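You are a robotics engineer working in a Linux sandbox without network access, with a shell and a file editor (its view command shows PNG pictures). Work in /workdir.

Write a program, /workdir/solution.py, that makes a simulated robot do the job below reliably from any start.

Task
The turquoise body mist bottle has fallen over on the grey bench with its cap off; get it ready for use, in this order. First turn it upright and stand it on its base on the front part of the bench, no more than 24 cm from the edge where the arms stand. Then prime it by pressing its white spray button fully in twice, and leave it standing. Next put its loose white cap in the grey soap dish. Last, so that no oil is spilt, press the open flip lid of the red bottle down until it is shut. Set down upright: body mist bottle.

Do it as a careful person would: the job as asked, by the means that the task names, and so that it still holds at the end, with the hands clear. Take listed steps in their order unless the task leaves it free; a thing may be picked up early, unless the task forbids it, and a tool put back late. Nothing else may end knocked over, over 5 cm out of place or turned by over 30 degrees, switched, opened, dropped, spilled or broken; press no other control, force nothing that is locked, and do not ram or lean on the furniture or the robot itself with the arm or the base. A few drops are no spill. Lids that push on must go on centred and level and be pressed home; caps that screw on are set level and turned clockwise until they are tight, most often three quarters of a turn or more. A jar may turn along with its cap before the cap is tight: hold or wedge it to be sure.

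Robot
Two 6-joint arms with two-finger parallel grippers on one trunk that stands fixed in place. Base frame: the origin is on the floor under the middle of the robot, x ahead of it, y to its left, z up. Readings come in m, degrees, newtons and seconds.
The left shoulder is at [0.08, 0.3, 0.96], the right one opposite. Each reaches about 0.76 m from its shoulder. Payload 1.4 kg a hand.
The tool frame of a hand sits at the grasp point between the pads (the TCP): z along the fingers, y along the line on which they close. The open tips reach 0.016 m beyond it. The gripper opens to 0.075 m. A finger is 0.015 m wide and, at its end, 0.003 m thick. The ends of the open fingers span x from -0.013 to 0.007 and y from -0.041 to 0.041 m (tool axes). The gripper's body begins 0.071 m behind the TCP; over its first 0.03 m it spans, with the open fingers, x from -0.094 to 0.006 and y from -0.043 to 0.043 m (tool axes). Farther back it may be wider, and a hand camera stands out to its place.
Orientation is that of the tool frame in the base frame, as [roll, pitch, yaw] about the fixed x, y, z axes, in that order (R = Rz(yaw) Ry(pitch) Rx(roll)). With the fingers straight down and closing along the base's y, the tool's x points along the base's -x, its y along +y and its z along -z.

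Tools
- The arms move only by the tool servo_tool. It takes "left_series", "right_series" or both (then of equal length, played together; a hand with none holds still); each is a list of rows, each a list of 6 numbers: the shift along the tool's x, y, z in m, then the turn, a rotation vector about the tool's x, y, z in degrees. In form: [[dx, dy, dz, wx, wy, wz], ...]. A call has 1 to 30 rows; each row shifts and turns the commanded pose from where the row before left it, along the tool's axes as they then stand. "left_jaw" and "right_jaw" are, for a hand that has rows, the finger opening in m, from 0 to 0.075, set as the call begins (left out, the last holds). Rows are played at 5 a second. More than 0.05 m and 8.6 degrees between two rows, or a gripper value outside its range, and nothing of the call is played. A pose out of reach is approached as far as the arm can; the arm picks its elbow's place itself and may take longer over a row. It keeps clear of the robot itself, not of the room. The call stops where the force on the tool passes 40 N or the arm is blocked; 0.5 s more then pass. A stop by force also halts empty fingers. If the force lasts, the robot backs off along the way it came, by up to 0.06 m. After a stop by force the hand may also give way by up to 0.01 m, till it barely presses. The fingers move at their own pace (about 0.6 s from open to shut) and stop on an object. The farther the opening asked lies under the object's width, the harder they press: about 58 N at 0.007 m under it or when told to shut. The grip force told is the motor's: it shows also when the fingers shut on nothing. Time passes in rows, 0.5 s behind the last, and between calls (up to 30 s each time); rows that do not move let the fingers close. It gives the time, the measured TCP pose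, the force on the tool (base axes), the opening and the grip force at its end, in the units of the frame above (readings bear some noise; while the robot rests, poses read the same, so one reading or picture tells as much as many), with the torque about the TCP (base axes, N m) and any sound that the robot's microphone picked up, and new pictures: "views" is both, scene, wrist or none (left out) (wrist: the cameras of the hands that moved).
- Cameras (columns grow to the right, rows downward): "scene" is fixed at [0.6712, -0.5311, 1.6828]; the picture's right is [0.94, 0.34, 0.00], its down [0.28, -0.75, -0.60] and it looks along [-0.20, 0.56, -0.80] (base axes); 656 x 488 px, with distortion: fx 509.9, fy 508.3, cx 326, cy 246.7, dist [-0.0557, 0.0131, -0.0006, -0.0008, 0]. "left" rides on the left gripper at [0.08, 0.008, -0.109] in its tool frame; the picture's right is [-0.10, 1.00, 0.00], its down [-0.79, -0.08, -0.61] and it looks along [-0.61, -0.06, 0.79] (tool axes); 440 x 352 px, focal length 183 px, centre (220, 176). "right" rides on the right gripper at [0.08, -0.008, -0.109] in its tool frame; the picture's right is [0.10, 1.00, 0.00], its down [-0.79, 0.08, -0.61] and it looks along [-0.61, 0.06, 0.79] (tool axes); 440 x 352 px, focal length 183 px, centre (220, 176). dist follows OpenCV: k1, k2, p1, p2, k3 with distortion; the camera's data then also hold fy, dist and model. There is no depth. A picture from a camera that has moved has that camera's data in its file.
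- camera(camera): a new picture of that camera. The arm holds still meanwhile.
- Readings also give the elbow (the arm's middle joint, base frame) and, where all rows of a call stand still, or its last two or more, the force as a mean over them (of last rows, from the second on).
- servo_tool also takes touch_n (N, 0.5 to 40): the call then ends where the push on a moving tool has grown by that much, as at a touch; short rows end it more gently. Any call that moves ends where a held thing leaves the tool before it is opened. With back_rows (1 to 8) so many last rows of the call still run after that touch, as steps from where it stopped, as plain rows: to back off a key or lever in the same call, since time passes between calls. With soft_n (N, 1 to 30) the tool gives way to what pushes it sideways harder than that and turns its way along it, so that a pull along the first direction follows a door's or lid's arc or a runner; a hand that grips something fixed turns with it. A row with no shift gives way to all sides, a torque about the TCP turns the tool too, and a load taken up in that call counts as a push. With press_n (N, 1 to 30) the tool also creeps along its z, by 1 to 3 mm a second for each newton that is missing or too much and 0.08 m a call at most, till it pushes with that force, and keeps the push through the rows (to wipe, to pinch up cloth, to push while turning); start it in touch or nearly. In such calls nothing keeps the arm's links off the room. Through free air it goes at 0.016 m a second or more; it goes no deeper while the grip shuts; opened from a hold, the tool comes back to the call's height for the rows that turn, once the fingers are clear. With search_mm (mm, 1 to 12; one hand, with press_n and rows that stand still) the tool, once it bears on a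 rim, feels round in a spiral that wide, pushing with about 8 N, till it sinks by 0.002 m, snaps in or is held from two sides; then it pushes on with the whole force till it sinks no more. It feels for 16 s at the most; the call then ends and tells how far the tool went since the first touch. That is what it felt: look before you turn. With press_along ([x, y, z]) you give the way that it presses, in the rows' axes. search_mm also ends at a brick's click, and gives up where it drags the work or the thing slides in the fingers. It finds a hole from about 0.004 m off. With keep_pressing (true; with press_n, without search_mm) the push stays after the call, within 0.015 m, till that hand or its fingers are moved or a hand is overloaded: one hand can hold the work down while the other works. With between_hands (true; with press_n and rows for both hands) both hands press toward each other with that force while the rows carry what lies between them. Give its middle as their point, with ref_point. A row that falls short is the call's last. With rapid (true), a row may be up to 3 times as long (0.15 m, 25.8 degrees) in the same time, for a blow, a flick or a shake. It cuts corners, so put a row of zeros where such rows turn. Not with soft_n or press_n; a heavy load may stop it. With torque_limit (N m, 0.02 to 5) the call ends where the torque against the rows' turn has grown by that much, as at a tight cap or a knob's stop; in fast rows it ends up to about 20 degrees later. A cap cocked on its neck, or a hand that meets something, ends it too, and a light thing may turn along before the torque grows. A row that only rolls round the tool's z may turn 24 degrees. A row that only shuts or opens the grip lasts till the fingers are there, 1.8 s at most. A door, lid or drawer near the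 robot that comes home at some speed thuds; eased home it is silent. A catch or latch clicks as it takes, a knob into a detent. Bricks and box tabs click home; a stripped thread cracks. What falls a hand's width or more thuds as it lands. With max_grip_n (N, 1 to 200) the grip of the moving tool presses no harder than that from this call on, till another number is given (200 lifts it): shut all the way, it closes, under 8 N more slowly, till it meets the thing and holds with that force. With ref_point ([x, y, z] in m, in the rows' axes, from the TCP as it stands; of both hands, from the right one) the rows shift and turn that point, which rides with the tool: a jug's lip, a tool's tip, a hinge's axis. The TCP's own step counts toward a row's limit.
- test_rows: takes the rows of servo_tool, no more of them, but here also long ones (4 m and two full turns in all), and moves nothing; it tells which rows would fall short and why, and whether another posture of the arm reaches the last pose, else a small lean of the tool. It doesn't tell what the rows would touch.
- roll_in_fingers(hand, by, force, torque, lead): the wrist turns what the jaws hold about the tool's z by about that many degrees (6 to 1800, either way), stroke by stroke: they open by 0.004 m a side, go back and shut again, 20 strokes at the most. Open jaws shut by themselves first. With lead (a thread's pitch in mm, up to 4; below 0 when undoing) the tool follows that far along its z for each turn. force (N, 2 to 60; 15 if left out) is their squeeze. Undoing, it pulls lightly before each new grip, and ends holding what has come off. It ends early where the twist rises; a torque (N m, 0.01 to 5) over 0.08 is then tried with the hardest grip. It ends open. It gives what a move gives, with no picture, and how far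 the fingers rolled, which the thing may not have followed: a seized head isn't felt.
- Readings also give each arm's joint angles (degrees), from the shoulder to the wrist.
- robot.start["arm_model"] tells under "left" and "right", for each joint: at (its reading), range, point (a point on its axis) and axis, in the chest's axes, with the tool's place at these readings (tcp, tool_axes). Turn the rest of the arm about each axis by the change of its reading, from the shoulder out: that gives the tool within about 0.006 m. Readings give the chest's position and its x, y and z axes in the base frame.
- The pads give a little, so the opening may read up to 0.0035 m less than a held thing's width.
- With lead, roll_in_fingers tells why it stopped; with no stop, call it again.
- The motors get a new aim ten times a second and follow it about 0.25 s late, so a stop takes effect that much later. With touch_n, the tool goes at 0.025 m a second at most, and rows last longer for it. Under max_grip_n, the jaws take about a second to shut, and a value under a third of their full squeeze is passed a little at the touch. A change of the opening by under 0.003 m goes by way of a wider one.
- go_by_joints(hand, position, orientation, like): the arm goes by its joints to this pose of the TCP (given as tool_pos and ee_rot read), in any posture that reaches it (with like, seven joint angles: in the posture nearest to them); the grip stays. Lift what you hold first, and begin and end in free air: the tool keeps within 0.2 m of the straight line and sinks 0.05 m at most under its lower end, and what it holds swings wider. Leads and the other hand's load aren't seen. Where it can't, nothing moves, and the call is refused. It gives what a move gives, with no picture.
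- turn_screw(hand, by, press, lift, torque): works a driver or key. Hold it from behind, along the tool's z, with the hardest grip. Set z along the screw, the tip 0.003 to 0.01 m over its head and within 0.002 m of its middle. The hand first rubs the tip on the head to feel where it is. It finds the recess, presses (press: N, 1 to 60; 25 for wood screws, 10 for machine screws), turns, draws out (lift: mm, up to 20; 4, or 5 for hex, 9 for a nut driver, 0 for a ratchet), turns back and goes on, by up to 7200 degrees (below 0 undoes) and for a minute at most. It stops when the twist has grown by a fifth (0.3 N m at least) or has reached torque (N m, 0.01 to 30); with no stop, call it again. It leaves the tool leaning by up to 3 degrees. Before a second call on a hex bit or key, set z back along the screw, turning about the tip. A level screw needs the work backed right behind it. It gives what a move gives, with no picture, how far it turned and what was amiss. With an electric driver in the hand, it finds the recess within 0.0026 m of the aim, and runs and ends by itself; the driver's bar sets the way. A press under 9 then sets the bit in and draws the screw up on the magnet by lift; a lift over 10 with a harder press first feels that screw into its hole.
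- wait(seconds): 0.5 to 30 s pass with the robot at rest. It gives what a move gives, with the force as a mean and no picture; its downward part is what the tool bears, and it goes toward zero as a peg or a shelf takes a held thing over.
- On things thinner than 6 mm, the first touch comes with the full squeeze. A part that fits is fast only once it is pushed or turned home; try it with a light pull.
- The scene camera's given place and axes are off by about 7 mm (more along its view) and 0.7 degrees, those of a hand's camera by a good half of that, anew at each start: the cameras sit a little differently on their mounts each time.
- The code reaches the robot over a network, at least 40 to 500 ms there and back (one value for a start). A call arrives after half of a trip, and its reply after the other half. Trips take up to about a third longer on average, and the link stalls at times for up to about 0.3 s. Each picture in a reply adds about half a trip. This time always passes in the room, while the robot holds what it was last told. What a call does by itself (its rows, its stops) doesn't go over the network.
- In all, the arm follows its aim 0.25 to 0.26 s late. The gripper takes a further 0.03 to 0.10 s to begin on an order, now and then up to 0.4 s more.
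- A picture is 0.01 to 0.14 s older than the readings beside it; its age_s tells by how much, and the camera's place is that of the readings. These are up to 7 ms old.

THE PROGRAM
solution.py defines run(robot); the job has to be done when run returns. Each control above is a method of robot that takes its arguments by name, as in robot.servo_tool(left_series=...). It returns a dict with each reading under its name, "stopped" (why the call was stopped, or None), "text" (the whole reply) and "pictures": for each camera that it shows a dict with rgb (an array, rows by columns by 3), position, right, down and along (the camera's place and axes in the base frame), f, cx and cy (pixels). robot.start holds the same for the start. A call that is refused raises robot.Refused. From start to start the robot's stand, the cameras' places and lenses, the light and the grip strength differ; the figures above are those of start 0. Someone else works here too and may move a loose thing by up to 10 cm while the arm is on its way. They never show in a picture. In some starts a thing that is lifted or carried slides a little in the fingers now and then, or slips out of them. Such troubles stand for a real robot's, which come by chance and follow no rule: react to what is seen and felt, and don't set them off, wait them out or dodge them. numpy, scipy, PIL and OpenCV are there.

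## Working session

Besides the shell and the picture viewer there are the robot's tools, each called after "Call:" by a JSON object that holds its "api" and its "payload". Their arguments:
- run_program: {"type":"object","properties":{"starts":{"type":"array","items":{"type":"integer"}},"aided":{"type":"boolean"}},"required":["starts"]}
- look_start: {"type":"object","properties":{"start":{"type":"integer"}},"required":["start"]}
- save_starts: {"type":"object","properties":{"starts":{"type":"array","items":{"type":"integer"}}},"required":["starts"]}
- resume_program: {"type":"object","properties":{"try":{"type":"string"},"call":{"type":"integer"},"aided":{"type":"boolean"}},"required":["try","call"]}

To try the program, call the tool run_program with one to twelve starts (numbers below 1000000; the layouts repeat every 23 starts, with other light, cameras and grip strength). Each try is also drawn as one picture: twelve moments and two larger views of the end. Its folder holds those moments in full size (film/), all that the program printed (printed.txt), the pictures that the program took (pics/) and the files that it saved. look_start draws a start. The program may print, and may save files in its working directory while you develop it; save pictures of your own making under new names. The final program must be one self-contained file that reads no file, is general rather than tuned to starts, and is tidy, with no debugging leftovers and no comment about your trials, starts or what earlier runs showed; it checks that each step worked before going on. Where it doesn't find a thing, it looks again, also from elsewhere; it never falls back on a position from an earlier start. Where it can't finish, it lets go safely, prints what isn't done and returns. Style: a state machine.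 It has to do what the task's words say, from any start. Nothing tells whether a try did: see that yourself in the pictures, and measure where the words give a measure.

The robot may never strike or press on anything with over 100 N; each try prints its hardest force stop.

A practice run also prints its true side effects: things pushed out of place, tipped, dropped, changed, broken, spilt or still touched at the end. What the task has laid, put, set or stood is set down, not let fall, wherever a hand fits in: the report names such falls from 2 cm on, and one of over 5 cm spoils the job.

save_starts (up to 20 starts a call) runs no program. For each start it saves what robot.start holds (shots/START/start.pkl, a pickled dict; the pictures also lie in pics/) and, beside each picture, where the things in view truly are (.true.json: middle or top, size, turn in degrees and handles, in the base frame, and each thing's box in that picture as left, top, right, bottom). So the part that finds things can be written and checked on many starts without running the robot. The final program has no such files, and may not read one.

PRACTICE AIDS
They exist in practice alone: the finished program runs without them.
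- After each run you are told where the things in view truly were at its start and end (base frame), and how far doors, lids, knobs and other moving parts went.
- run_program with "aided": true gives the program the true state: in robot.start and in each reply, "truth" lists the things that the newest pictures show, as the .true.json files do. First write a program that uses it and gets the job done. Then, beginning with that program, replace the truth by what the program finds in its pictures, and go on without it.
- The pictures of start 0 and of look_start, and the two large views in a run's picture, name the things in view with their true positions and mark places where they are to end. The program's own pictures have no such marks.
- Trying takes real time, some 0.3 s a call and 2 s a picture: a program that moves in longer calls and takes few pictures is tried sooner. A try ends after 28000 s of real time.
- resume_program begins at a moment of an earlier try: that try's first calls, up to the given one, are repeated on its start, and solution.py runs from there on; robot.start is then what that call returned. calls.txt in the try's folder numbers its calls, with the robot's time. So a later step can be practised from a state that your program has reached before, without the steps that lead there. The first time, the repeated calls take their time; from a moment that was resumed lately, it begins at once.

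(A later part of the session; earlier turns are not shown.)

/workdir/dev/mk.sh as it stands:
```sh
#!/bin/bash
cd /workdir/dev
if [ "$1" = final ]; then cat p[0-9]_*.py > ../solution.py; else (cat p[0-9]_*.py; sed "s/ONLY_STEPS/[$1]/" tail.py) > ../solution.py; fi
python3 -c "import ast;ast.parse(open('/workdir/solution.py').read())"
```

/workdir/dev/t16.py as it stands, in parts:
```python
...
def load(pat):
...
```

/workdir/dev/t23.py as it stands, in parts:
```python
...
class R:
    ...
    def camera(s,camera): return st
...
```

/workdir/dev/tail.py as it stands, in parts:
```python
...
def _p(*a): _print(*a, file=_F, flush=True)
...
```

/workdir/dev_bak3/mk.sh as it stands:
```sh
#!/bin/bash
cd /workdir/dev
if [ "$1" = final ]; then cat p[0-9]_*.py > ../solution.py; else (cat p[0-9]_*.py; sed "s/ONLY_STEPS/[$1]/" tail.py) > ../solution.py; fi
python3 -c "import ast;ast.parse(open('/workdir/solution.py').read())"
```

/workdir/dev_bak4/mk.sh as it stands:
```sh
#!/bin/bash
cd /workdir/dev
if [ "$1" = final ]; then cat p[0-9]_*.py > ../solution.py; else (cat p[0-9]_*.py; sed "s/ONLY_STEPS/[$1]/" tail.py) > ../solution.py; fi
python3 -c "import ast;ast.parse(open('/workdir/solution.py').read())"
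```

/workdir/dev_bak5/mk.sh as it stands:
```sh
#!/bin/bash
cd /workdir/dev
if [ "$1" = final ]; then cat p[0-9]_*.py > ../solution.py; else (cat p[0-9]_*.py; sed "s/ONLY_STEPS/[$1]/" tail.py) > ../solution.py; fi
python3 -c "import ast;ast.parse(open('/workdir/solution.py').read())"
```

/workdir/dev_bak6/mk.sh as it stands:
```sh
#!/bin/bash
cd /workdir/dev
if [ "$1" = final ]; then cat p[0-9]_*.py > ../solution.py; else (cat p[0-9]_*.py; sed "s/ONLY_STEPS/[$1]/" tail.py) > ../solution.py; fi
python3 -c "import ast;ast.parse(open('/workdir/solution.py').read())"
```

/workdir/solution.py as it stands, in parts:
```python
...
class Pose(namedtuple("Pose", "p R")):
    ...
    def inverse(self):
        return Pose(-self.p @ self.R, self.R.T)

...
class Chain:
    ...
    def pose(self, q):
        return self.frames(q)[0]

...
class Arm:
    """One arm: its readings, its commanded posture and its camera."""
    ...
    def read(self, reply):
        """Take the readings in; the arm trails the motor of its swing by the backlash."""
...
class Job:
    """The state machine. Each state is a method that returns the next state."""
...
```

View /workdir/caps.png

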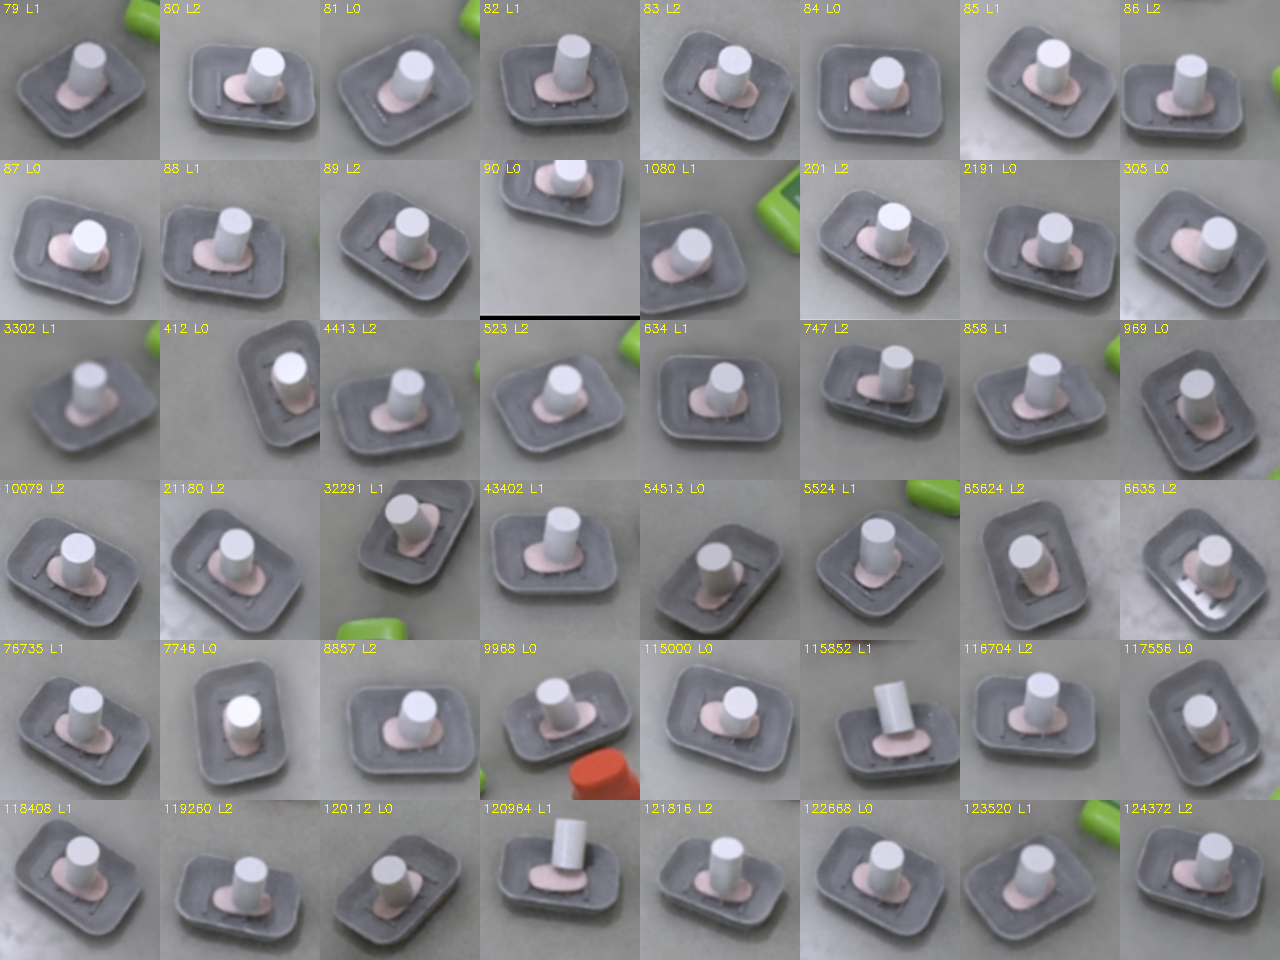

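```bash
cd /workdir && cp solution.py final_b.py && cat dev/tail.py && sed -n 165,316p dev/p4_arm.py && cat runs/045_start115852/pics/087_right.json
```

```text
# ---- dev only
import pickle as _pk, time as _tm
np.set_printoptions(precision=4, suppress=True, linewidth=200)
_F = open('dbg.txt', 'w'); _print = print
def _p(*a): _print(*a, file=_F, flush=True)
def print(*a): _print(*a); _p('!!', *a)
_LOG = []; _T = {}; _VIEWS = []
_N = {MIST.name: 'body mist bottle', CAP.name: 'spray cap', DISH.name: 'soap dish', OIL.name: 'hair oil bottle'}
def _truth(r):
    for t in r.get('truth') or []: _T[t['name']] = t
def _brief():
    o = ''
    for k, n in (('M', 'body mist bottle'), ('C', 'spray cap'), ('R', 'hair oil bottle'), ('D', 'soap dish')):
        if n in _T: o += ' %s%s t%s' % (k, [round(1000 * x) for x in _T[n]['centre']], _T[n].get('tilt'))
    for k, n in (('b', 'body mist spray button'), ('l', 'hair oil flip lid')):
        if n in _T: o += ' %s=%s' % (k, _T[n].get('now'))
    return o.replace(', ', ',')
class _Proxy:
    def __init__(s, r): s.r = r; s.start = r.start; s.Refused = r.Refused; s.n = 0; _truth(r.start)
    def __getattr__(s, name):
        def call(**k):
            import sys
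            f = sys._getframe(1); chain = []
            while f and f.f_code.co_name != '_run': chain.append(f.f_code.co_name); f = f.f_back
            r = getattr(s.r, name)(**k); s.n += 1; _truth(r)
            where = '/'.join([c for c in chain[::-1] if c not in ('play', 'follow', 'w', 'run')])
            _LOG.append((s.n, where, name, k, {a: b for a, b in r.items() if a != 'pictures'}, dict(_T)))
            if name == 'servo_tool':
                side = 'left' if 'left_series' in k else 'right'
                _p('%3d t%.0f %s %s n%d %s g%.1f %s %s|%s' % (s.n, r['t'], where, side[0], len(k[side + '_series']), np.round(np.array(r[side + '_tool_pos']) * 1000, 1), 1000 * r[side + '_finger_gap'], r.get('heard') or '', r['stopped'] or '', _brief()))
            elif name == 'camera': _P[0] = (s.n, r['pictures']); _PICS[s.n] = r['pictures']
            return r
        return call
_P = [None]; _PICS = {}
def _say(tag, s):
    t = _T.get(_N[s.thing.name]); e = ''
    if t:
        c = s.pose.at([0, 0, {MIST.name: .081, CAP.name: .0245, DISH.name: .012, OIL.name: .0815}[s.thing.name]]); e = np.round((c - t['centre']) * 1000, 1)
    _p('    %s %s st%d sup%.2f seen%.2f p%s tilt%.1f az%.0f err%s' % (tag, s.thing.name, [x is s.stance for x in s.thing.stances].index(True), s.support, s.seen, np.round(s.pose.p * 1000), angle_between(s.pose.R[:, 2], UP), azimuth_of(s.pose.R[:, 2 if s.stance.tilt else 0]), e))
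def _rec(tag, view, s, before=None):
    _VIEWS.append(dict(tag=tag, n=_P[0][0], pic=list(_P[0][1].values())[0], frame=tuple(view.frame), free=view.free, thing=s.thing.name, stance=[x is s.stance for x in s.thing.stances].index(True), pose=tuple(s.pose), sup=s.support, before=before and tuple(before.pose), truth=dict(_T)))
_track, _held, _search, _follow = track, track_held, search, Arm.follow
def track(view, s, reach):
    o = _track(view, s, reach); _say('track', o); _rec('track', view, o, s); return o
def track_held(view, s, tool):
    o = _held(view, s, tool); _say('held', o); _rec('held', view, o, s)
    _p('      slid', np.round((tool.local(o.pose.p) - tool.local(s.pose.p)) * 1000, 1), 'swung %.1f' % angle_between(o.pose.R[:, 2], s.pose.R[:, 2])); return o
def search(view, thing, loose=False):
    o = _search(view, thing, loose)
    if o: _say('search', o[0]); _rec('search', view, o[0])
    return o
def w(self, path, free=True, **k):
    _follow(self, path, free, **k)
    _p('      miss', np.round((self.pose.p - self.chain.pose(path[-1]).p) * 1000, 1), 'dq', np.round(np.degrees(self.q - path[-1]), 2), 'bias', np.round(np.degrees(self.bias), 2))
Arm.follow = w
_lo, _hs = lid_opening, hinge_seen
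def lid_opening(view, b):
    o = _lo(view, b); _p('    opening', o[0], 'corner', np.round(o[1].at(lid_corner(o[0])) * 1000, 1)); return o
def hinge_seen(view, p):
    o = _hs(view, p); _p('    hinge', np.round(o * 1000, 1)); _rec('hinge', view, Sighting(OIL, OIL.stances[0], p.shifted(o - p.at(HINGE)), 0, 0)); return o
_ONLY = ONLY_STEPS
if _ONLY:
    _steps = Job.steps
    Job.steps = lambda s: [x for i, x in enumerate(_steps(s)) if i in _ONLY]
_run0 = run
_as = Job.after_setback
def _as2(s):
    import sys, traceback
    if not isinstance(sys.exc_info()[1], Setback): _print(traceback.format_exc())
    return _as(s)
Job.after_setback = _as2
def _run(robot):
    try: _run0(_Proxy(robot))
    finally: _pk.dump((_LOG, _VIEWS, robot.start, _PICS), open('log.pkl', 'wb')); _p('cpu', _tm.process_time())
run = _run
        return [self.eased(start.toward(end, share)) for share in np.arange(1, count + 1) / count]


class Arm:
    """One arm: its readings, its commanded posture and its camera."""

    def __init__(self, robot, side):
        self.robot, self.side = robot, side
        self.chain = Chain(robot.start, side)
        self.swing = np.radians(robot.start[side + "_joint angles"][0])
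        self.read(robot.start)
        self.goal = self.aim = self.q
        self.bias, self.samples = np.zeros(6), 0
        self.clicks = 0
        self.mount = self.find_mount(robot.start["pictures"][side])

    def read(self, reply):
        """Take the readings in; the arm trails the motor of its swing by the backlash."""
        turn = Rotation.from_euler("xyz", reply[self.side + "_ee_rot"], degrees=True)
        pose = Pose(np.array(reply[self.side + "_tool_pos"], float), turn.as_matrix())
        motor, base = self.chain.angles(pose)[0], self.chain.point[0]
        self.swing = np.clip(self.swing, motor - BACKLASH, motor + BACKLASH)
        self.pose = Pose(base, rot((self.swing - motor) * self.chain.axis[0])) @ pose.shifted(-base)
        self.q = self.chain.angles(self.pose)
        self.posture = [float(angle) for angle in reply[self.side + "_joint angles"]]
        self.gap = reply[self.side + "_finger_gap"]

    def find_mount(self, picture):
        """The camera's pose in the tool frame, set right by where it sees the fingers."""
        given = self.pose.inverse() @ camera_frame(picture)
        view, fingers = View(picture, given), [Fingers(self.gap)]
        shifts = grid(span(0.012, 0.0015), span(0.012, 0.0015), span(0.015, 0.003)) @ given.R.T
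        _, rough = best_shifts(view, fingers, ORIGIN, shifts)[0]
        found = fit(view, fingers, rough, (0.004,) * 3 + (0.01, 0.01, 0.3), frame=given.R)
        return found.pose.inverse() @ given if found.support > 0.5 else given

    def view(self):
        """A new picture from the hand's camera, with the gripper masked."""
        picture = self.robot.camera(camera=self.side)["pictures"][self.side]
        finger = np.array([(0.007, 0, 0.018), (-0.013, 0, 0.018), (0.007, 0.004, 0.018),
                           (0.007, 0.03, -0.06), (0.007, 0, -0.07), (-0.06, 0, -0.07),
                           (-0.06, 0.03, -0.07)]) + [0, self.gap / 2, 0]
        palm = grid((0.008, -0.09), (-0.06, 0.06), (-0.058, -0.14))
        hidden = [self.pose.at(corners) for corners in (finger, finger * [1, -1, 1], palm)]
        return View(picture, self.pose @ self.mount, hidden)

    def azimuth_to(self, point):
        return azimuth_of(point - self.chain.point[0])

    def play(self, aims, jaw=None, **options):
        """Command these joint angles, about one a row, and wait for the arm to come to rest."""
        if jaw is not None:
            options[self.side + "_jaw"] = jaw
        aims = np.clip(aims, self.chain.low + 0.02, self.chain.high - 0.02)
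        aims = [q for a, b in zip([self.aim, *aims], aims) for q in self.chain.bend(a, b)]
        for first in range(0, len(aims), 30):
            batch = aims[first:first + 30]
            poses = [self.chain.pose(q) for q in [self.aim] + batch]
            rows = [np.r_[a.local(b.p), np.degrees(rotvec(a.R.T @ b.R))].tolist()
                    for a, b in zip(poses, poses[1:])]
            reply = self.robot.servo_tool(**{self.side + "_series": rows}, **options)
            for swing in (np.array(batch) - self.bias)[:, 0]:
                self.swing = swing + np.clip(self.swing - swing, -SWING_LAG, SWING_LAG)
            self.read(reply)
            self.clicks += "click" in str(reply.get("heard"))
            self.aim = batch[-1]
            if reply["stopped"] or "out of reach" in reply["text"]:
                self.anchor()
                raise Setback(reply["stopped"] or f"the {self.side} arm's aim was out of reach")

    def anchor(self):
        """Command the pose that the arm has, so that later rows start from a known one."""
        self.goal = self.aim = self.q
        turn = Rotation.from_matrix(self.pose.R).as_euler("xyz", degrees=True)
        self.read(self.robot.go_by_joints(hand=self.side, position=self.pose.p.tolist(),
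                                          orientation=turn.tolist(), like=self.posture))

    def follow(self, path, free=True, **options):
        """Go through these postures, each joint led by its friction and its standing error.

        The way ends gently. In free air the standing error is learnt from where it ends.
        """
        path = [self.goal, *path]
        path[-1:] = [path[-1] + share * (path[-2] - path[-1]) for share in (0.5, 0.25, 0.1, 0.0)]
        friction = self.chain.friction(path[-1])
        drag = np.clip(self.aim - self.q - self.bias, -friction, friction)
        one_way, aims = np.zeros(6), []
        for q, step in zip(path[1:], np.diff(path, axis=0)):
            drag = np.clip(drag + 8 * step, -friction, friction)
            one_way = np.where(step * one_way < 0, step, one_way + step)
            aims.append(q + self.bias + drag)
        self.goal = path[-1]
        self.play(aims + aims[-1:], **options)
        if free:
            lead = self.aim - self.q
            self.learn(np.where(np.abs(one_way) > 0.7 * RUN_UP, lead - drag,
                                np.clip(self.bias, lead - friction, lead + friction)))

    def learn(self, shown):
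        """Learn from the standing error that a move has shown.

        A free arm sags. Where it stays well above its aim, it bears on something and shows nothing.
        """
        miss = norm(self.pose.p - self.chain.pose(self.goal).p)
        if miss > 0.035:
            self.follow([self.q], free=False)
            raise Setback(f"the {self.side} arm was held back")
        self.samples = self.samples + 1 if miss < 0.014 else 1
        bias = self.bias + (shown - self.bias) * np.clip(1.5 / self.samples, 0.3, 0.95)
        if self.chain.pose(self.q + bias).p[2] > self.chain.pose(self.q).p[2] - 0.006:
            self.bias = np.clip(bias, -MOST_BIAS, MOST_BIAS)

    def settle(self, pose, onward, within=0.0015):
        """Come to a pose again from a little behind it, while it is missed by too much."""
        q = self.chain.eased(pose)
        pose = self.chain.pose(q)
        way = q - self.chain.angles(pose.shifted(-0.005 * onward))
        way = np.where(way < 0, -1, 1) * np.maximum(np.abs(way), RUN_UP)
        for attempt in range(3):
            if norm(self.pose.p - pose.p) < within * (1 + attempt / 4):
                break
            self.follow([q - share * way for share in (1.0, 1.0, 1.0, 0.85, 0.7, 0.55, 0.4, 0.0)])

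    def glide(self, pose, step=0.012, **options):
        """Go straight to a pose."""
        path = self.chain.line(self.chain.pose(self.goal), pose, step)
        if min(map(self.chain.margin, path)) < min(-3.0, self.chain.margin(self.q)):
            raise Setback(f"the {self.side} arm cannot reach that far")
        self.follow(path, **options)

    def trace(self, poses):
        """Go through these poses, in touch with something."""
        self.follow([self.chain.eased(pose) for pose in poses], free=False)

    def draw_back(self, shift):
        """Shift the hand by as much of this as is within reach."""
        least = min(1.0, self.chain.margin(self.q))
        path = list(takewhile(lambda q: self.chain.margin(q) >= least,
                              self.chain.line(self.pose, self.pose.shifted(shift), 0.008)))
        if path:
            self.follow(path)

    def lift_off(self):
        """Raise the hand well clear of what it has met, since it may sag as it is drawn back."""
        self.draw_back(0.03 * UP)
        self.draw_back(0.02 * UP - 0.04 * self.pose.R[:, 2])

    def grip(self, jaw, force=200):
        """Set the fingers while the arm holds still; its standing error is then learnt anew."""
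        self.samples = 0
        self.play([self.aim] * 6, jaw, max_grip_n=force)

{"position": [0.5808, -0.1798, 0.9323], "right": [0.1445, 0.9882, -0.0515], "down": [-0.1386, 0.0718, 0.9877], "along": [0.9797, -0.1356, 0.1473], "f": 183.4, "cx": 220.0, "cy": 176.0, "age_s": 0.104}
```

```bash
cd /workdir/dev && cat > tail_cap.py <<'E'

_st, _glide, _relax, _grip, _settle = soap_top, Arm.glide, Arm.relax, Arm.grip, Arm.settle
_ON = [False]
def _tr(tag, arm):
    arm.robot.camera(camera='scene')
    c, s = _T['spray cap'], _T['soap sliver']
    _p('CAP %-8s tcp %s cap %s tilt %s cap-soap %s' % (tag, np.round(arm.pose.p * 1000, 1), np.round(np.array(c['centre']) * 1000, 1), c.get('tilt'), np.round((np.array(c['centre']) - s['centre']) * 1000, 1)))
def soap_top(view, dish):
    o = _st(view, dish); _p('CAP soap est', np.round(o.p * 1000, 1), 'up', o.R[:, 2], 'true', _T['soap sliver']); return o
_lo2 = Job.lower_onto
def _lower(self, goal, start, step):
    arm = self.load.arm; held = arm.pose @ self.load.hold
    _p('CAP held est', np.round(held.p * 1000, 1), 'axis', held.R[:, 2], 'goal', np.round(goal.p * 1000, 1), 'tcp goal', np.round((goal @ self.load.hold.inverse()).p * 1000, 1), 'fingers', arm.pose.R[:, 2], 'y', arm.pose.R[:, 1])
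    _tr('aim', arm); _ON[0] = True
    _lo2(self, goal, start, step)
Job.lower_onto = _lower
def _g(self, *a, **k):
    _glide(self, *a, **k)
    if _ON[0]: _tr('glide', self)
def _s(self, *a, **k):
    _settle(self, *a, **k)
    if _ON[0]: _tr('settle', self)
def _r(self):
    _relax(self); _tr('relax', self)
def _gr(self, *a, **k):
    _grip(self, *a, **k)
    if _ON[0]: _tr('open', self); _ON[0] = False
Arm.glide, Arm.relax, Arm.grip, Arm.settle = _g, _r, _gr, _s
E
./mk.sh 2 && cat tail_cap.py >> ../solution.py && python3 -c "import ast;ast.parse(open('/workdir/solution.py').read())"
```

```text
(no output)
```

Call:
{"api": "run_program", "payload": {"starts": [115852,120964,118408,123520,116704,120112], "aided": true}}

```text
start 115852: the program ran to its end; ended at 74 s after 38 calls; force stops 0; side effects: none; picture: runs/046_start115852/film.png
truly, at the start (base frame, m): body mist bottle middle [0.599, 0.23, 0.872], turned -90.0 degrees; bench front top [0.648, 0.0, 0.85], turned -180.0 degrees; body mist spray button middle [0.506, 0.23, 0.872], slid to -0.0 (shut 0.0, open 0.005); spray cap middle [0.62, -0.11, 0.874], turned -180.0 degrees; soap dish middle [0.72, -0.2, 0.862], turned -180.0 degrees; hair oil flip lid middle [0.72, 0.003, 1.031], turned to 60.0 degrees (shut 0.0, open 150.0); soap sliver middle [0.72, -0.2, 0.863], turned -174.0 degrees; hair oil bottle middle [0.72, -0.01, 0.932], turned 0.0 degrees
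truly, at the end (base frame, m): body mist bottle middle [0.599, 0.23, 0.872], turned -90.0 degrees; bench front top [0.648, 0.0, 0.85], turned -180.0 degrees; body mist spray button middle [0.506, 0.23, 0.872], slid to -0.0 (shut 0.0, open 0.005); spray cap middle [0.725, -0.191, 0.89], turned 176.0 degrees; soap dish middle [0.72, -0.2, 0.862], turned 180.0 degrees; hair oil flip lid middle [0.72, 0.003, 1.031], turned to 60.0 degrees (shut 0.0, open 150.0); soap sliver middle [0.726, -0.199, 0.863], turned -174.0 degrees
truly, parts that move: body mist spray button slides from 0 (shut) to 5 (open) mm: -0 at the start, -0 to -0 on the way, -0 at the end; hair oil flip lid turns from 0 (shut) to 150 (open) degrees: 60 at the start, 60 to 60 on the way, 60 at the end; conditioner pump slides from 0 (shut) to 14 (open) mm: -0 at the start, -0 to -0 on the way, -0 at the end; left bench cupboard door turns from 0 (shut) to 108 (open) degrees: 0 at the start, 0 to 0 on the way, 0 at the end
The job is done.

start 120964: the program ran to its end; ended at 70 s after 37 calls; force stops 0; side effects: none; picture: runs/046_start120964/film.png
truly, at the start (base frame, m): body mist bottle middle [0.599, 0.23, 0.872], turned -90.0 degrees; bench front top [0.648, 0.0, 0.85], turned -180.0 degrees; body mist spray button middle [0.506, 0.23, 0.872], slid to -0.0 (shut 0.0, open 0.005); spray cap middle [0.62, -0.11, 0.874], turned -180.0 degrees; soap dish middle [0.72, -0.2, 0.862], turned -180.0 degrees; hair oil flip lid middle [0.72, 0.003, 1.031], turned to 60.0 degrees (shut 0.0, open 150.0); soap sliver middle [0.72, -0.2, 0.863], turned -174.0 degrees; hair oil bottle middle [0.72, -0.01, 0.932], turned 0.0 degrees
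truly, at the end (base frame, m): body mist bottle middle [0.599, 0.23, 0.872], turned -90.0 degrees; bench front top [0.648, 0.0, 0.85], turned -180.0 degrees; body mist spray button middle [0.506, 0.23, 0.872], slid to -0.0 (shut 0.0, open 0.005); spray cap middle [0.722, -0.193, 0.89], turned 178.0 degrees; soap dish middle [0.72, -0.2, 0.862], turned -180.0 degrees; hair oil flip lid middle [0.72, 0.003, 1.031], turned to 60.0 degrees (shut 0.0, open 150.0); soap sliver middle [0.725, -0.199, 0.863], turned -174.0 degrees
truly, parts that move: body mist spray button slides from 0 (shut) to 5 (open) mm: -0 at the start, -0 to -0 on the way, -0 at the end; hair oil flip lid turns from 0 (shut) to 150 (open) degrees: 60 at the start, 60 to 60 on the way, 60 at the end; conditioner pump slides from 0 (shut) to 14 (open) mm: -0 at the start, -0 to -0 on the way, -0 at the end; left bench cupboard door turns from 0 (shut) to 108 (open) degrees: 0 at the start, 0 to 0 on the way, 0 at the end
The job is done.

start 118408: the program ran to its end; ended at 68 s after 38 calls; force stops 0; side effects: none; picture: runs/046_start118408/film.png
truly, at the start (base frame, m): body mist bottle middle [0.599, 0.23, 0.872], turned -90.0 degrees; bench front top [0.648, 0.0, 0.85], turned -180.0 degrees; body mist spray button middle [0.506, 0.23, 0.872], slid to -0.0 (shut 0.0, open 0.005); spray cap middle [0.62, -0.11, 0.874], turned -180.0 degrees; soap dish middle [0.72, -0.2, 0.862], turned -180.0 degrees; hair oil flip lid middle [0.72, 0.003, 1.031], turned to 60.0 degrees (shut 0.0, open 150.0); soap sliver middle [0.72, -0.2, 0.863], turned -174.0 degrees; hair oil bottle middle [0.72, -0.01, 0.932], turned 0.0 degrees
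truly, at the end (base frame, m): body mist bottle middle [0.599, 0.23, 0.872], turned -90.0 degrees; bench front top [0.648, 0.0, 0.85], turned -180.0 degrees; body mist spray button middle [0.506, 0.23, 0.872], slid to -0.0 (shut 0.0, open 0.005); spray cap middle [0.724, -0.187, 0.889], turned -179.0 degrees; soap dish middle [0.72, -0.2, 0.862], turned -180.0 degrees; hair oil flip lid middle [0.72, 0.003, 1.031], turned to 60.0 degrees (shut 0.0, open 150.0); soap sliver middle [0.722, -0.199, 0.863], turned -174.0 degrees
truly, parts that move: body mist spray button slides from 0 (shut) to 5 (open) mm: -0 at the start, -0 to -0 on the way, -0 at the end; hair oil flip lid turns from 0 (shut) to 150 (open) degrees: 60 at the start, 60 to 60 on the way, 60 at the end; conditioner pump slides from 0 (shut) to 14 (open) mm: -0 at the start, -0 to -0 on the way, -0 at the end; left bench cupboard door turns from 0 (shut) to 108 (open) degrees: 0 at the start, 0 to 0 on the way, 0 at the end
The job is done.

start 123520: the program ran to its end; ended at 60 s after 36 calls; force stops 0; side effects: none; picture: runs/046_start123520/film.png
truly, at the start (base frame, m): body mist bottle middle [0.599, 0.23, 0.872], turned -90.0 degrees; bench front top [0.648, 0.0, 0.85], turned -180.0 degrees; body mist spray button middle [0.506, 0.23, 0.872], slid to -0.0 (shut 0.0, open 0.005); spray cap middle [0.62, -0.11, 0.874], turned -180.0 degrees; soap dish middle [0.72, -0.2, 0.862], turned -180.0 degrees; hair oil flip lid middle [0.72, 0.003, 1.031], turned to 60.0 degrees (shut 0.0, open 150.0); soap sliver middle [0.72, -0.2, 0.863], turned -174.0 degrees; hair oil bottle middle [0.72, -0.01, 0.932], turned 0.0 degrees
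truly, at the end (base frame, m): body mist bottle middle [0.599, 0.23, 0.872], turned -90.0 degrees; bench front top [0.648, 0.0, 0.85], turned -180.0 degrees; body mist spray button middle [0.506, 0.23, 0.872], slid to -0.0 (shut 0.0, open 0.005); spray cap middle [0.724, -0.202, 0.89], turned 180.0 degrees; soap dish middle [0.72, -0.2, 0.862], turned 180.0 degrees; hair oil flip lid middle [0.72, 0.003, 1.031], turned to 60.0 degrees (shut 0.0, open 150.0); soap sliver middle [0.724, -0.199, 0.863], turned -174.0 degrees
truly, parts that move: body mist spray button slides from 0 (shut) to 5 (open) mm: -0 at the start, -0 to -0 on the way, -0 at the end; hair oil flip lid turns from 0 (shut) to 150 (open) degrees: 60 at the start, 60 to 60 on the way, 60 at the end; conditioner pump slides from 0 (shut) to 14 (open) mm: -0 at the start, -0 to -0 on the way, -0 at the end; left bench cupboard door turns from 0 (shut) to 108 (open) degrees: 0 at the start, 0 to 0 on the way, 0 at the end
The job is done.

start 116704: the program ran to its end; ended at 59 s after 34 calls; force stops 0; side effects: none; picture: runs/046_start116704/film.png
truly, at the start (base frame, m): body mist bottle middle [0.549, 0.23, 0.872], turned -90.0 degrees; bench front top [0.598, 0.0, 0.85], turned -180.0 degrees; body mist spray button middle [0.456, 0.23, 0.872], slid to -0.0 (shut 0.0, open 0.005); spray cap middle [0.57, -0.11, 0.874], turned -180.0 degrees; soap dish middle [0.67, -0.2, 0.862], turned -180.0 degrees; hair oil flip lid middle [0.67, 0.003, 1.031], turned to 60.0 degrees (shut 0.0, open 150.0); soap sliver middle [0.67, -0.2, 0.863], turned -174.0 degrees; hair oil bottle middle [0.67, -0.01, 0.932], turned 0.0 degrees; top bench drawer middle [0.727,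 0.502, 0.729], slid to -0.0 (shut 0.0, open 0.475)
truly, at the end (base frame, m): body mist bottle middle [0.549, 0.23, 0.872], turned -90.0 degrees; bench front top [0.598, 0.0, 0.85], turned -180.0 degrees; body mist spray button middle [0.456, 0.23, 0.872], slid to -0.0 (shut 0.0, open 0.005); spray cap middle [0.677, -0.199, 0.89], turned 168.0 degrees; soap dish middle [0.67, -0.2, 0.862], turned -180.0 degrees; hair oil flip lid middle [0.67, 0.003, 1.031], turned to 60.0 degrees (shut 0.0, open 150.0); soap sliver middle [0.672, -0.2, 0.863], turned -174.0 degrees
truly, parts that move: body mist spray button slides from 0 (shut) to 5 (open) mm: -0 at the start, -0 to -0 on the way, -0 at the end; hair oil flip lid turns from 0 (shut) to 150 (open) degrees: 60 at the start, 60 to 60 on the way, 60 at the end; top bench drawer slides from 0 (shut) to 475 (open) mm: -0 at the start, -0 to -0 on the way, -0 at the end; conditioner pump slides from 0 (shut) to 14 (open) mm: -0 at the start, -0 to -0 on the way, -0 at the end; left bench cupboard door turns from 0 (shut) to 108 (open) degrees: 0 at the start, 0 to 0 on the way, 0 at the end
The job is done.

start 120112: the program ran to its end; ended at 55 s after 36 calls; force stops 0; side effects: none; picture: runs/046_start120112/film.png
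truly, at the start (base frame, m): body mist bottle middle [0.549, 0.18, 0.872], turned -90.0 degrees; bench front top [0.598, -0.05, 0.85], turned -180.0 degrees; body mist spray button middle [0.456, 0.18, 0.872], slid to -0.0 (shut 0.0, open 0.005); spray cap middle [0.57, -0.16, 0.874], turned -180.0 degrees; soap dish middle [0.67, -0.25, 0.862], turned -180.0 degrees; hair oil flip lid middle [0.67, -0.047, 1.031], turned to 60.0 degrees (shut 0.0, open 150.0); soap sliver middle [0.67, -0.25, 0.863], turned -174.0 degrees; hair oil bottle middle [0.67, -0.06, 0.932], turned 0.0 degrees; top bench drawer middle [0.727, 0.452, 0.729], slid to -0.0 (shut 0.0, open 0.475); rolled towel middle [0.619, -0.385, 0.513], turned -87.0 degrees
truly, at the end (base frame, m): body mist bottle middle [0.549, 0.18, 0.872], turned -90.0 degrees; bench front top [0.598, -0.05, 0.85], turned -180.0 degrees; body mist spray button middle [0.456, 0.18, 0.872], slid to -0.0 (shut 0.0, open 0.005); spray cap middle [0.68, -0.221, 0.885], turned -161.0 degrees; soap dish middle [0.67, -0.25, 0.862], turned -180.0 degrees; hair oil flip lid middle [0.67, -0.047, 1.031], turned to 60.0 degrees (shut 0.0, open 150.0); soap sliver middle [0.673, -0.25, 0.863], turned -174.0 degrees; hair oil bottle middle [0.67, -0.06, 0.932], turned 0.0 degrees
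truly, parts that move: body mist spray button slides from 0 (shut) to 5 (open) mm: -0 at the start, -0 to -0 on the way, -0 at the end; hair oil flip lid turns from 0 (shut) to 150 (open) degrees: 60 at the start, 60 to 60 on the way, 60 at the end; top bench drawer slides from 0 (shut) to 475 (open) mm: -0 at the start, -0 to -0 on the way, -0 at the end; conditioner pump slides from 0 (shut) to 14 (open) mm: -0 at the start, -0 to -0 on the way, -0 at the end; left bench cupboard door turns from 0 (shut) to 108 (open) degrees: 0 at the start, 0 to 0 on the way, 0 at the end
The job is done.
```

```bash
cd /workdir && cp final_b.py solution.py; for r in runs/046_*; do echo "== $r"; grep -h "^CAP\|slid" $r/dbg.txt | sed "s/'name.*'centre'//" | cut -c1-210; done
```

```text
== runs/046_start115852
CAP soap est [ 722.1 -196.8  879.2] up [-0.048  -0.0018  0.9988] true {: [0.72, -0.2, 0.863], 'size': [0.062, 0.034, 0.006], 'yaw': -174.0, 'tilt': 0, 'foot_top_z': [0.859, 0.866]}
      slid [ 6.8  0.3 -2.4] swung 6.8
CAP held est [ 711.5 -193.2  906.3] axis [ 0.0012 -0.0237  0.9997] goal [ 720.8 -196.8  878.7] tcp goal [ 722.3 -198.2  917. ] fingers [ 0.853  -0.1556 -0.4982] y [0.1897 0.9817 0.0183]
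CAP aim      tcp [ 713.  -194.5  944.6] cap [ 712. -196.  918.] tilt 2 cap-soap [-8.  4. 55.]
CAP glide    tcp [ 723.6 -196.4  933.6] cap [ 722. -197.  907.] tilt 2 cap-soap [ 2.  3. 44.]
CAP settle   tcp [ 721.7 -198.   925.4] cap [ 720. -198.  899.] tilt 3 cap-soap [ 0.  2. 36.]
CAP glide    tcp [ 720.8 -198.   919.5] cap [ 719. -198.  893.] tilt 3 cap-soap [-1.  2. 30.]
CAP glide    tcp [ 721.2 -197.9  917.2] cap [ 719. -198.  891.] tilt 3 cap-soap [-1.  2. 29.]
CAP glide    tcp [ 722.3 -197.6  916.9] cap [ 720. -197.  890.] tilt 2 cap-soap [-1.  3. 27.]
CAP glide    tcp [ 724.  -197.3  916.9] cap [ 722. -197.  890.] tilt 2 cap-soap [-1.  2. 27.]
CAP glide    tcp [ 726.  -196.4  917. ] cap [ 725. -196.  890.] tilt 1 cap-soap [ 0.  3. 27.]
CAP relax    tcp [ 726.7 -196.6  917.7] cap [ 725. -196.  890.] tilt 1 cap-soap [-1.  3. 27.]
CAP open     tcp [ 726.3 -196.8  916.7] cap [ 725. -191.  890.] tilt 10 cap-soap [-1.  8. 27.]
== runs/046_start116704
CAP soap est [ 674.6 -201.9  879. ] up [-0.0703  0.0299  0.9971] true {: [0.67, -0.2, 0.863], 'size': [0.062, 0.034, 0.006], 'yaw': -174.0, 'tilt': 0, 'foot_top_z': [0.859, 0.866]}
      slid [ 9.8 -0.2 -4. ] swung 8.4
CAP held est [ 666.3 -201.3  911.1] axis [0.0421 0.065  0.997 ] goal [ 672.4 -200.9  878.5] tcp goal [ 672.2 -198.8  916.5] fingers [ 0.7574  0.1118 -0.6433] y [-0.1896  0.9804 -0.0529]
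CAP aim      tcp [ 671.7 -198.   948.6] cap [ 665. -200.  923.] tilt 2 cap-soap [-5.  0. 60.]
CAP glide    tcp [ 672.1 -198.5  926.8] cap [ 669. -199.  898.] tilt 8 cap-soap [-1.  1. 35.]
CAP settle   tcp [ 672.1 -198.5  926.8] cap [ 669. -199.  898.] tilt 8 cap-soap [-1.  1. 35.]
CAP glide    tcp [ 672.  -198.8  923.2] cap [ 669. -200.  896.] tilt 8 cap-soap [-1.  0. 33.]
CAP glide    tcp [ 671.7 -198.7  920.8] cap [ 669. -200.  894.] tilt 8 cap-soap [-1.  0. 31.]
CAP glide    tcp [ 671.9 -198.4  919.4] cap [ 669. -200.  892.] tilt 8 cap-soap [-1.  0. 29.]
CAP glide    tcp [ 673.3 -198.   919.1] cap [ 670. -199.  892.] tilt 9 cap-soap [-1.  1. 30.]
CAP relax    tcp [ 673.1 -198.   920.2] cap [ 670. -199.  892.] tilt 9 cap-soap [-2.  1. 30.]
CAP open     tcp [ 673.1 -197.9  920.2] cap [ 677. -199.  890.] tilt 2 cap-soap [ 5.  1. 27.]
== runs/046_start118408
CAP soap est [ 720.8 -202.7  858.6] up [0.0459 0.0551 0.9974] true {: [0.72, -0.2, 0.863], 'size': [0.062, 0.034, 0.006], 'yaw': -174.0, 'tilt': 0, 'foot_top_z': [0.859, 0.866]}
      slid [ 2.9 -1.2  1.2] swung 1.6
CAP held est [ 718.3 -203.6  894.7] axis [0.0345 0.0391 0.9986] goal [ 722.4 -200.8  858.8] tcp goal [ 722.  -198.1  893.1] fingers [ 0.8456 -0.1985 -0.4956] y [ 0.2076  0.9775 -0.0373]
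CAP aim      tcp [ 717.9 -201.   928.9] cap [ 715. -202.  926.] tilt 1 cap-soap [-5. -2. 63.]
CAP glide    tcp [ 722.4 -200.   904.6] cap [ 720. -201.  902.] tilt 1 cap-soap [ 0. -1. 39.]
CAP settle   tcp [ 722.  -197.2  902.7] cap [ 720. -197.  900.] tilt 1 cap-soap [ 0.  3. 37.]
CAP glide    tcp [ 722.1 -197.2  899.2] cap [ 719. -197.  896.] tilt 1 cap-soap [-1.  3. 33.]
CAP glide    tcp [ 722.3 -196.6  893.7] cap [ 720. -197.  891.] tilt 1 cap-soap [ 0.  3. 28.]
CAP glide    tcp [ 722.6 -196.7  892.7] cap [ 720. -197.  890.] tilt 1 cap-soap [ 0.  3. 28.]
CAP glide    tcp [ 723.6 -196.3  892.7] cap [ 721. -196.  890.] tilt 1 cap-soap [ 0.  4. 28.]
CAP glide    tcp [ 724.5 -196.2  892.6] cap [ 722. -196.  890.] tilt 2 cap-soap [ 0.  3. 28.]
CAP relax    tcp [ 724.8 -196.2  893.2] cap [ 722. -196.  890.] tilt 2 cap-soap [ 0.  4. 28.]
CAP open     tcp [ 725.4 -195.8  893.8] cap [ 724. -187.  889.] tilt 12 cap-soap [ 2. 12. 26.]
== runs/046_start120112
CAP soap est [ 673.5 -249.2  874.6] up [-0.0309 -0.0201  0.9993] true {: [0.67, -0.25, 0.863], 'size': [0.062, 0.034, 0.006], 'yaw': -174.0, 'tilt': 0, 'foot_top_z': [0.859, 0.866]}
      slid [ 2.5  0.8 -0.3] swung 3.3
CAP held est [ 667.8 -245.1  909.4] axis [-0.0108 -0.0523  0.9986] goal [ 672.4 -249.9  874.5] tcp goal [ 671.2 -252.   910. ] fingers [ 0.758  -0.1615 -0.6319] y [0.2424 0.9692 0.0431]
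CAP aim      tcp [ 666.6 -247.2  944.9] cap [ 665. -246.  926.] tilt 3 cap-soap [-5.  4. 63.]
CAP glide    tcp [ 670.5 -251.3  921.7] cap [ 669. -248.  903.] tilt 3 cap-soap [-1.  2. 40.]
CAP settle   tcp [ 671.6 -250.6  920.5] cap [ 671. -248.  901.] tilt 3 cap-soap [ 1.  2. 38.]
CAP glide    tcp [ 672.5 -250.1  918.7] cap [ 671. -248.  899.] tilt 3 cap-soap [ 1.  2. 36.]
CAP glide    tcp [ 671.4 -250.1  912.6] cap [ 670. -248.  893.] tilt 3 cap-soap [ 0.  2. 30.]
CAP glide    tcp [ 671.7 -250.4  909.9] cap [ 671. -248.  891.] tilt 3 cap-soap [ 1.  2. 29.]
CAP glide    tcp [ 673.4 -250.1  910. ] cap [ 672. -248.  891.] tilt 4 cap-soap [ 0.  2. 29.]
CAP glide    tcp [ 674.3 -249.8  909.8] cap [ 674. -248.  891.] tilt 4 cap-soap [ 1.  2. 29.]
CAP relax    tcp [ 674.5 -249.9  910.8] cap [ 674. -248.  891.] tilt 4 cap-soap [ 1.  2. 29.]
CAP open     tcp [ 674.4 -249.9  910.8] cap [ 682. -238.  889.] tilt 10 cap-soap [ 9. 12. 27.]
== runs/046_start120964
CAP soap est [ 723.1 -192.1  873.9] up [-0.0248 -0.0677  0.9974] true {: [0.72, -0.2, 0.863], 'size': [0.062, 0.034, 0.006], 'yaw': -174.0, 'tilt': 0, 'foot_top_z': [0.859, 0.866]}
      slid [ 0.6  0.3 -3.7] swung 0.6
CAP held est [ 719.6 -199.1  910.7] axis [-0.0273 -0.0848  0.996 ] goal [ 722.1 -194.6  873.4] tcp goal [ 725.4 -198.4  907. ] fingers [ 0.8618 -0.1247 -0.4917] y [0.1886 0.9786 0.0823]
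CAP aim      tcp [ 722.9 -202.9  944.2] cap [ 716. -204.  927.] tilt 2 cap-soap [-4. -4. 64.]
CAP glide    tcp [ 724.6 -197.6  915.2] cap [ 718. -198.  899.] tilt 2 cap-soap [-2.  2. 36.]
CAP settle   tcp [ 725.3 -198.1  914.9] cap [ 719. -198.  898.] tilt 2 cap-soap [-1.  2. 35.]
CAP glide    tcp [ 724.7 -198.4  909.1] cap [ 718. -199.  892.] tilt 2 cap-soap [-2.  1. 29.]
CAP glide    tcp [ 725.  -198.2  906.7] cap [ 718. -199.  890.] tilt 2 cap-soap [-2.  1. 27.]
CAP glide    tcp [ 725.5 -198.2  906.3] cap [ 719. -198.  890.] tilt 2 cap-soap [-2.  2. 27.]
CAP glide    tcp [ 727.1 -197.8  906.6] cap [ 721. -198.  890.] tilt 2 cap-soap [-2.  1. 27.]
CAP relax    tcp [ 728.4 -197.5  908.1] cap [ 722. -198.  890.] tilt 3 cap-soap [-3.  1. 28.]
CAP open     tcp [ 727.7 -197.8  906.3] cap [ 722. -193.  890.] tilt 8 cap-soap [-3.  6. 27.]
== runs/046_start123520
CAP soap est [ 721.  -199.4  864.2] up [0.0199 0.0241 0.9995] true {: [0.72, -0.2, 0.863], 'size': [0.062, 0.034, 0.006], 'yaw': -174.0, 'tilt': 0, 'foot_top_z': [0.859, 0.866]}
      slid [ 2.2 -0.8 -3.5] swung 0.8
CAP held est [ 720.2 -201.1  900.7] axis [0.017  0.0099 0.9998] goal [ 721.8 -198.5  864.3] tcp goal [ 726.7 -198.5  897.7] fingers [ 0.8499 -0.1753 -0.4969] y [ 0.199   0.98   -0.0052]
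CAP aim      tcp [ 725.2 -201.1  934.1] cap [ 718. -202.  927.] tilt 0 cap-soap [-2. -2. 64.]
CAP glide    tcp [ 726.8 -200.   907.6] cap [ 720. -201.  900.] tilt 0 cap-soap [ 0. -1. 37.]
CAP settle   tcp [ 726.8 -200.   907.6] cap [ 720. -201.  900.] tilt 0 cap-soap [ 0. -1. 37.]
CAP glide    tcp [ 726.5 -200.6  904.5] cap [ 719. -201.  897.] tilt 0 cap-soap [-1. -1. 34.]
CAP glide    tcp [ 726.9 -200.5  897.7] cap [ 719. -201.  890.] tilt 0 cap-soap [-1. -1. 28.]
CAP glide    tcp [ 727.5 -200.5  897.5] cap [ 720. -201.  890.] tilt 0 cap-soap [ 0. -1. 27.]
CAP glide    tcp [ 728.5 -200.4  897.3] cap [ 721. -201.  890.] tilt 0 cap-soap [ 0. -1. 27.]
CAP glide    tcp [ 730.5 -200.1  897.5] cap [ 723. -200.  890.] tilt 1 cap-soap [-1. -1. 28.]
CAP relax    tcp [ 730.9 -200.1  898.2] cap [ 724. -200.  890.] tilt 1 cap-soap [ 0. -1. 28.]
CAP open     tcp [ 730.9 -200.   898.3] cap [ 724. -202.  890.] tilt 4 cap-soap [ 0. -3. 27.]
```

```bash
cd /workdir && md5sum solution.py final_b.py runs/045_start115000/solution.py
```

```text
cd1871afa39a22d5723cddac8663f3e6  solution.py
cd1871afa39a22d5723cddac8663f3e6  final_b.py
cd1871afa39a22d5723cddac8663f3e6  runs/045_start115000/solution.py
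```

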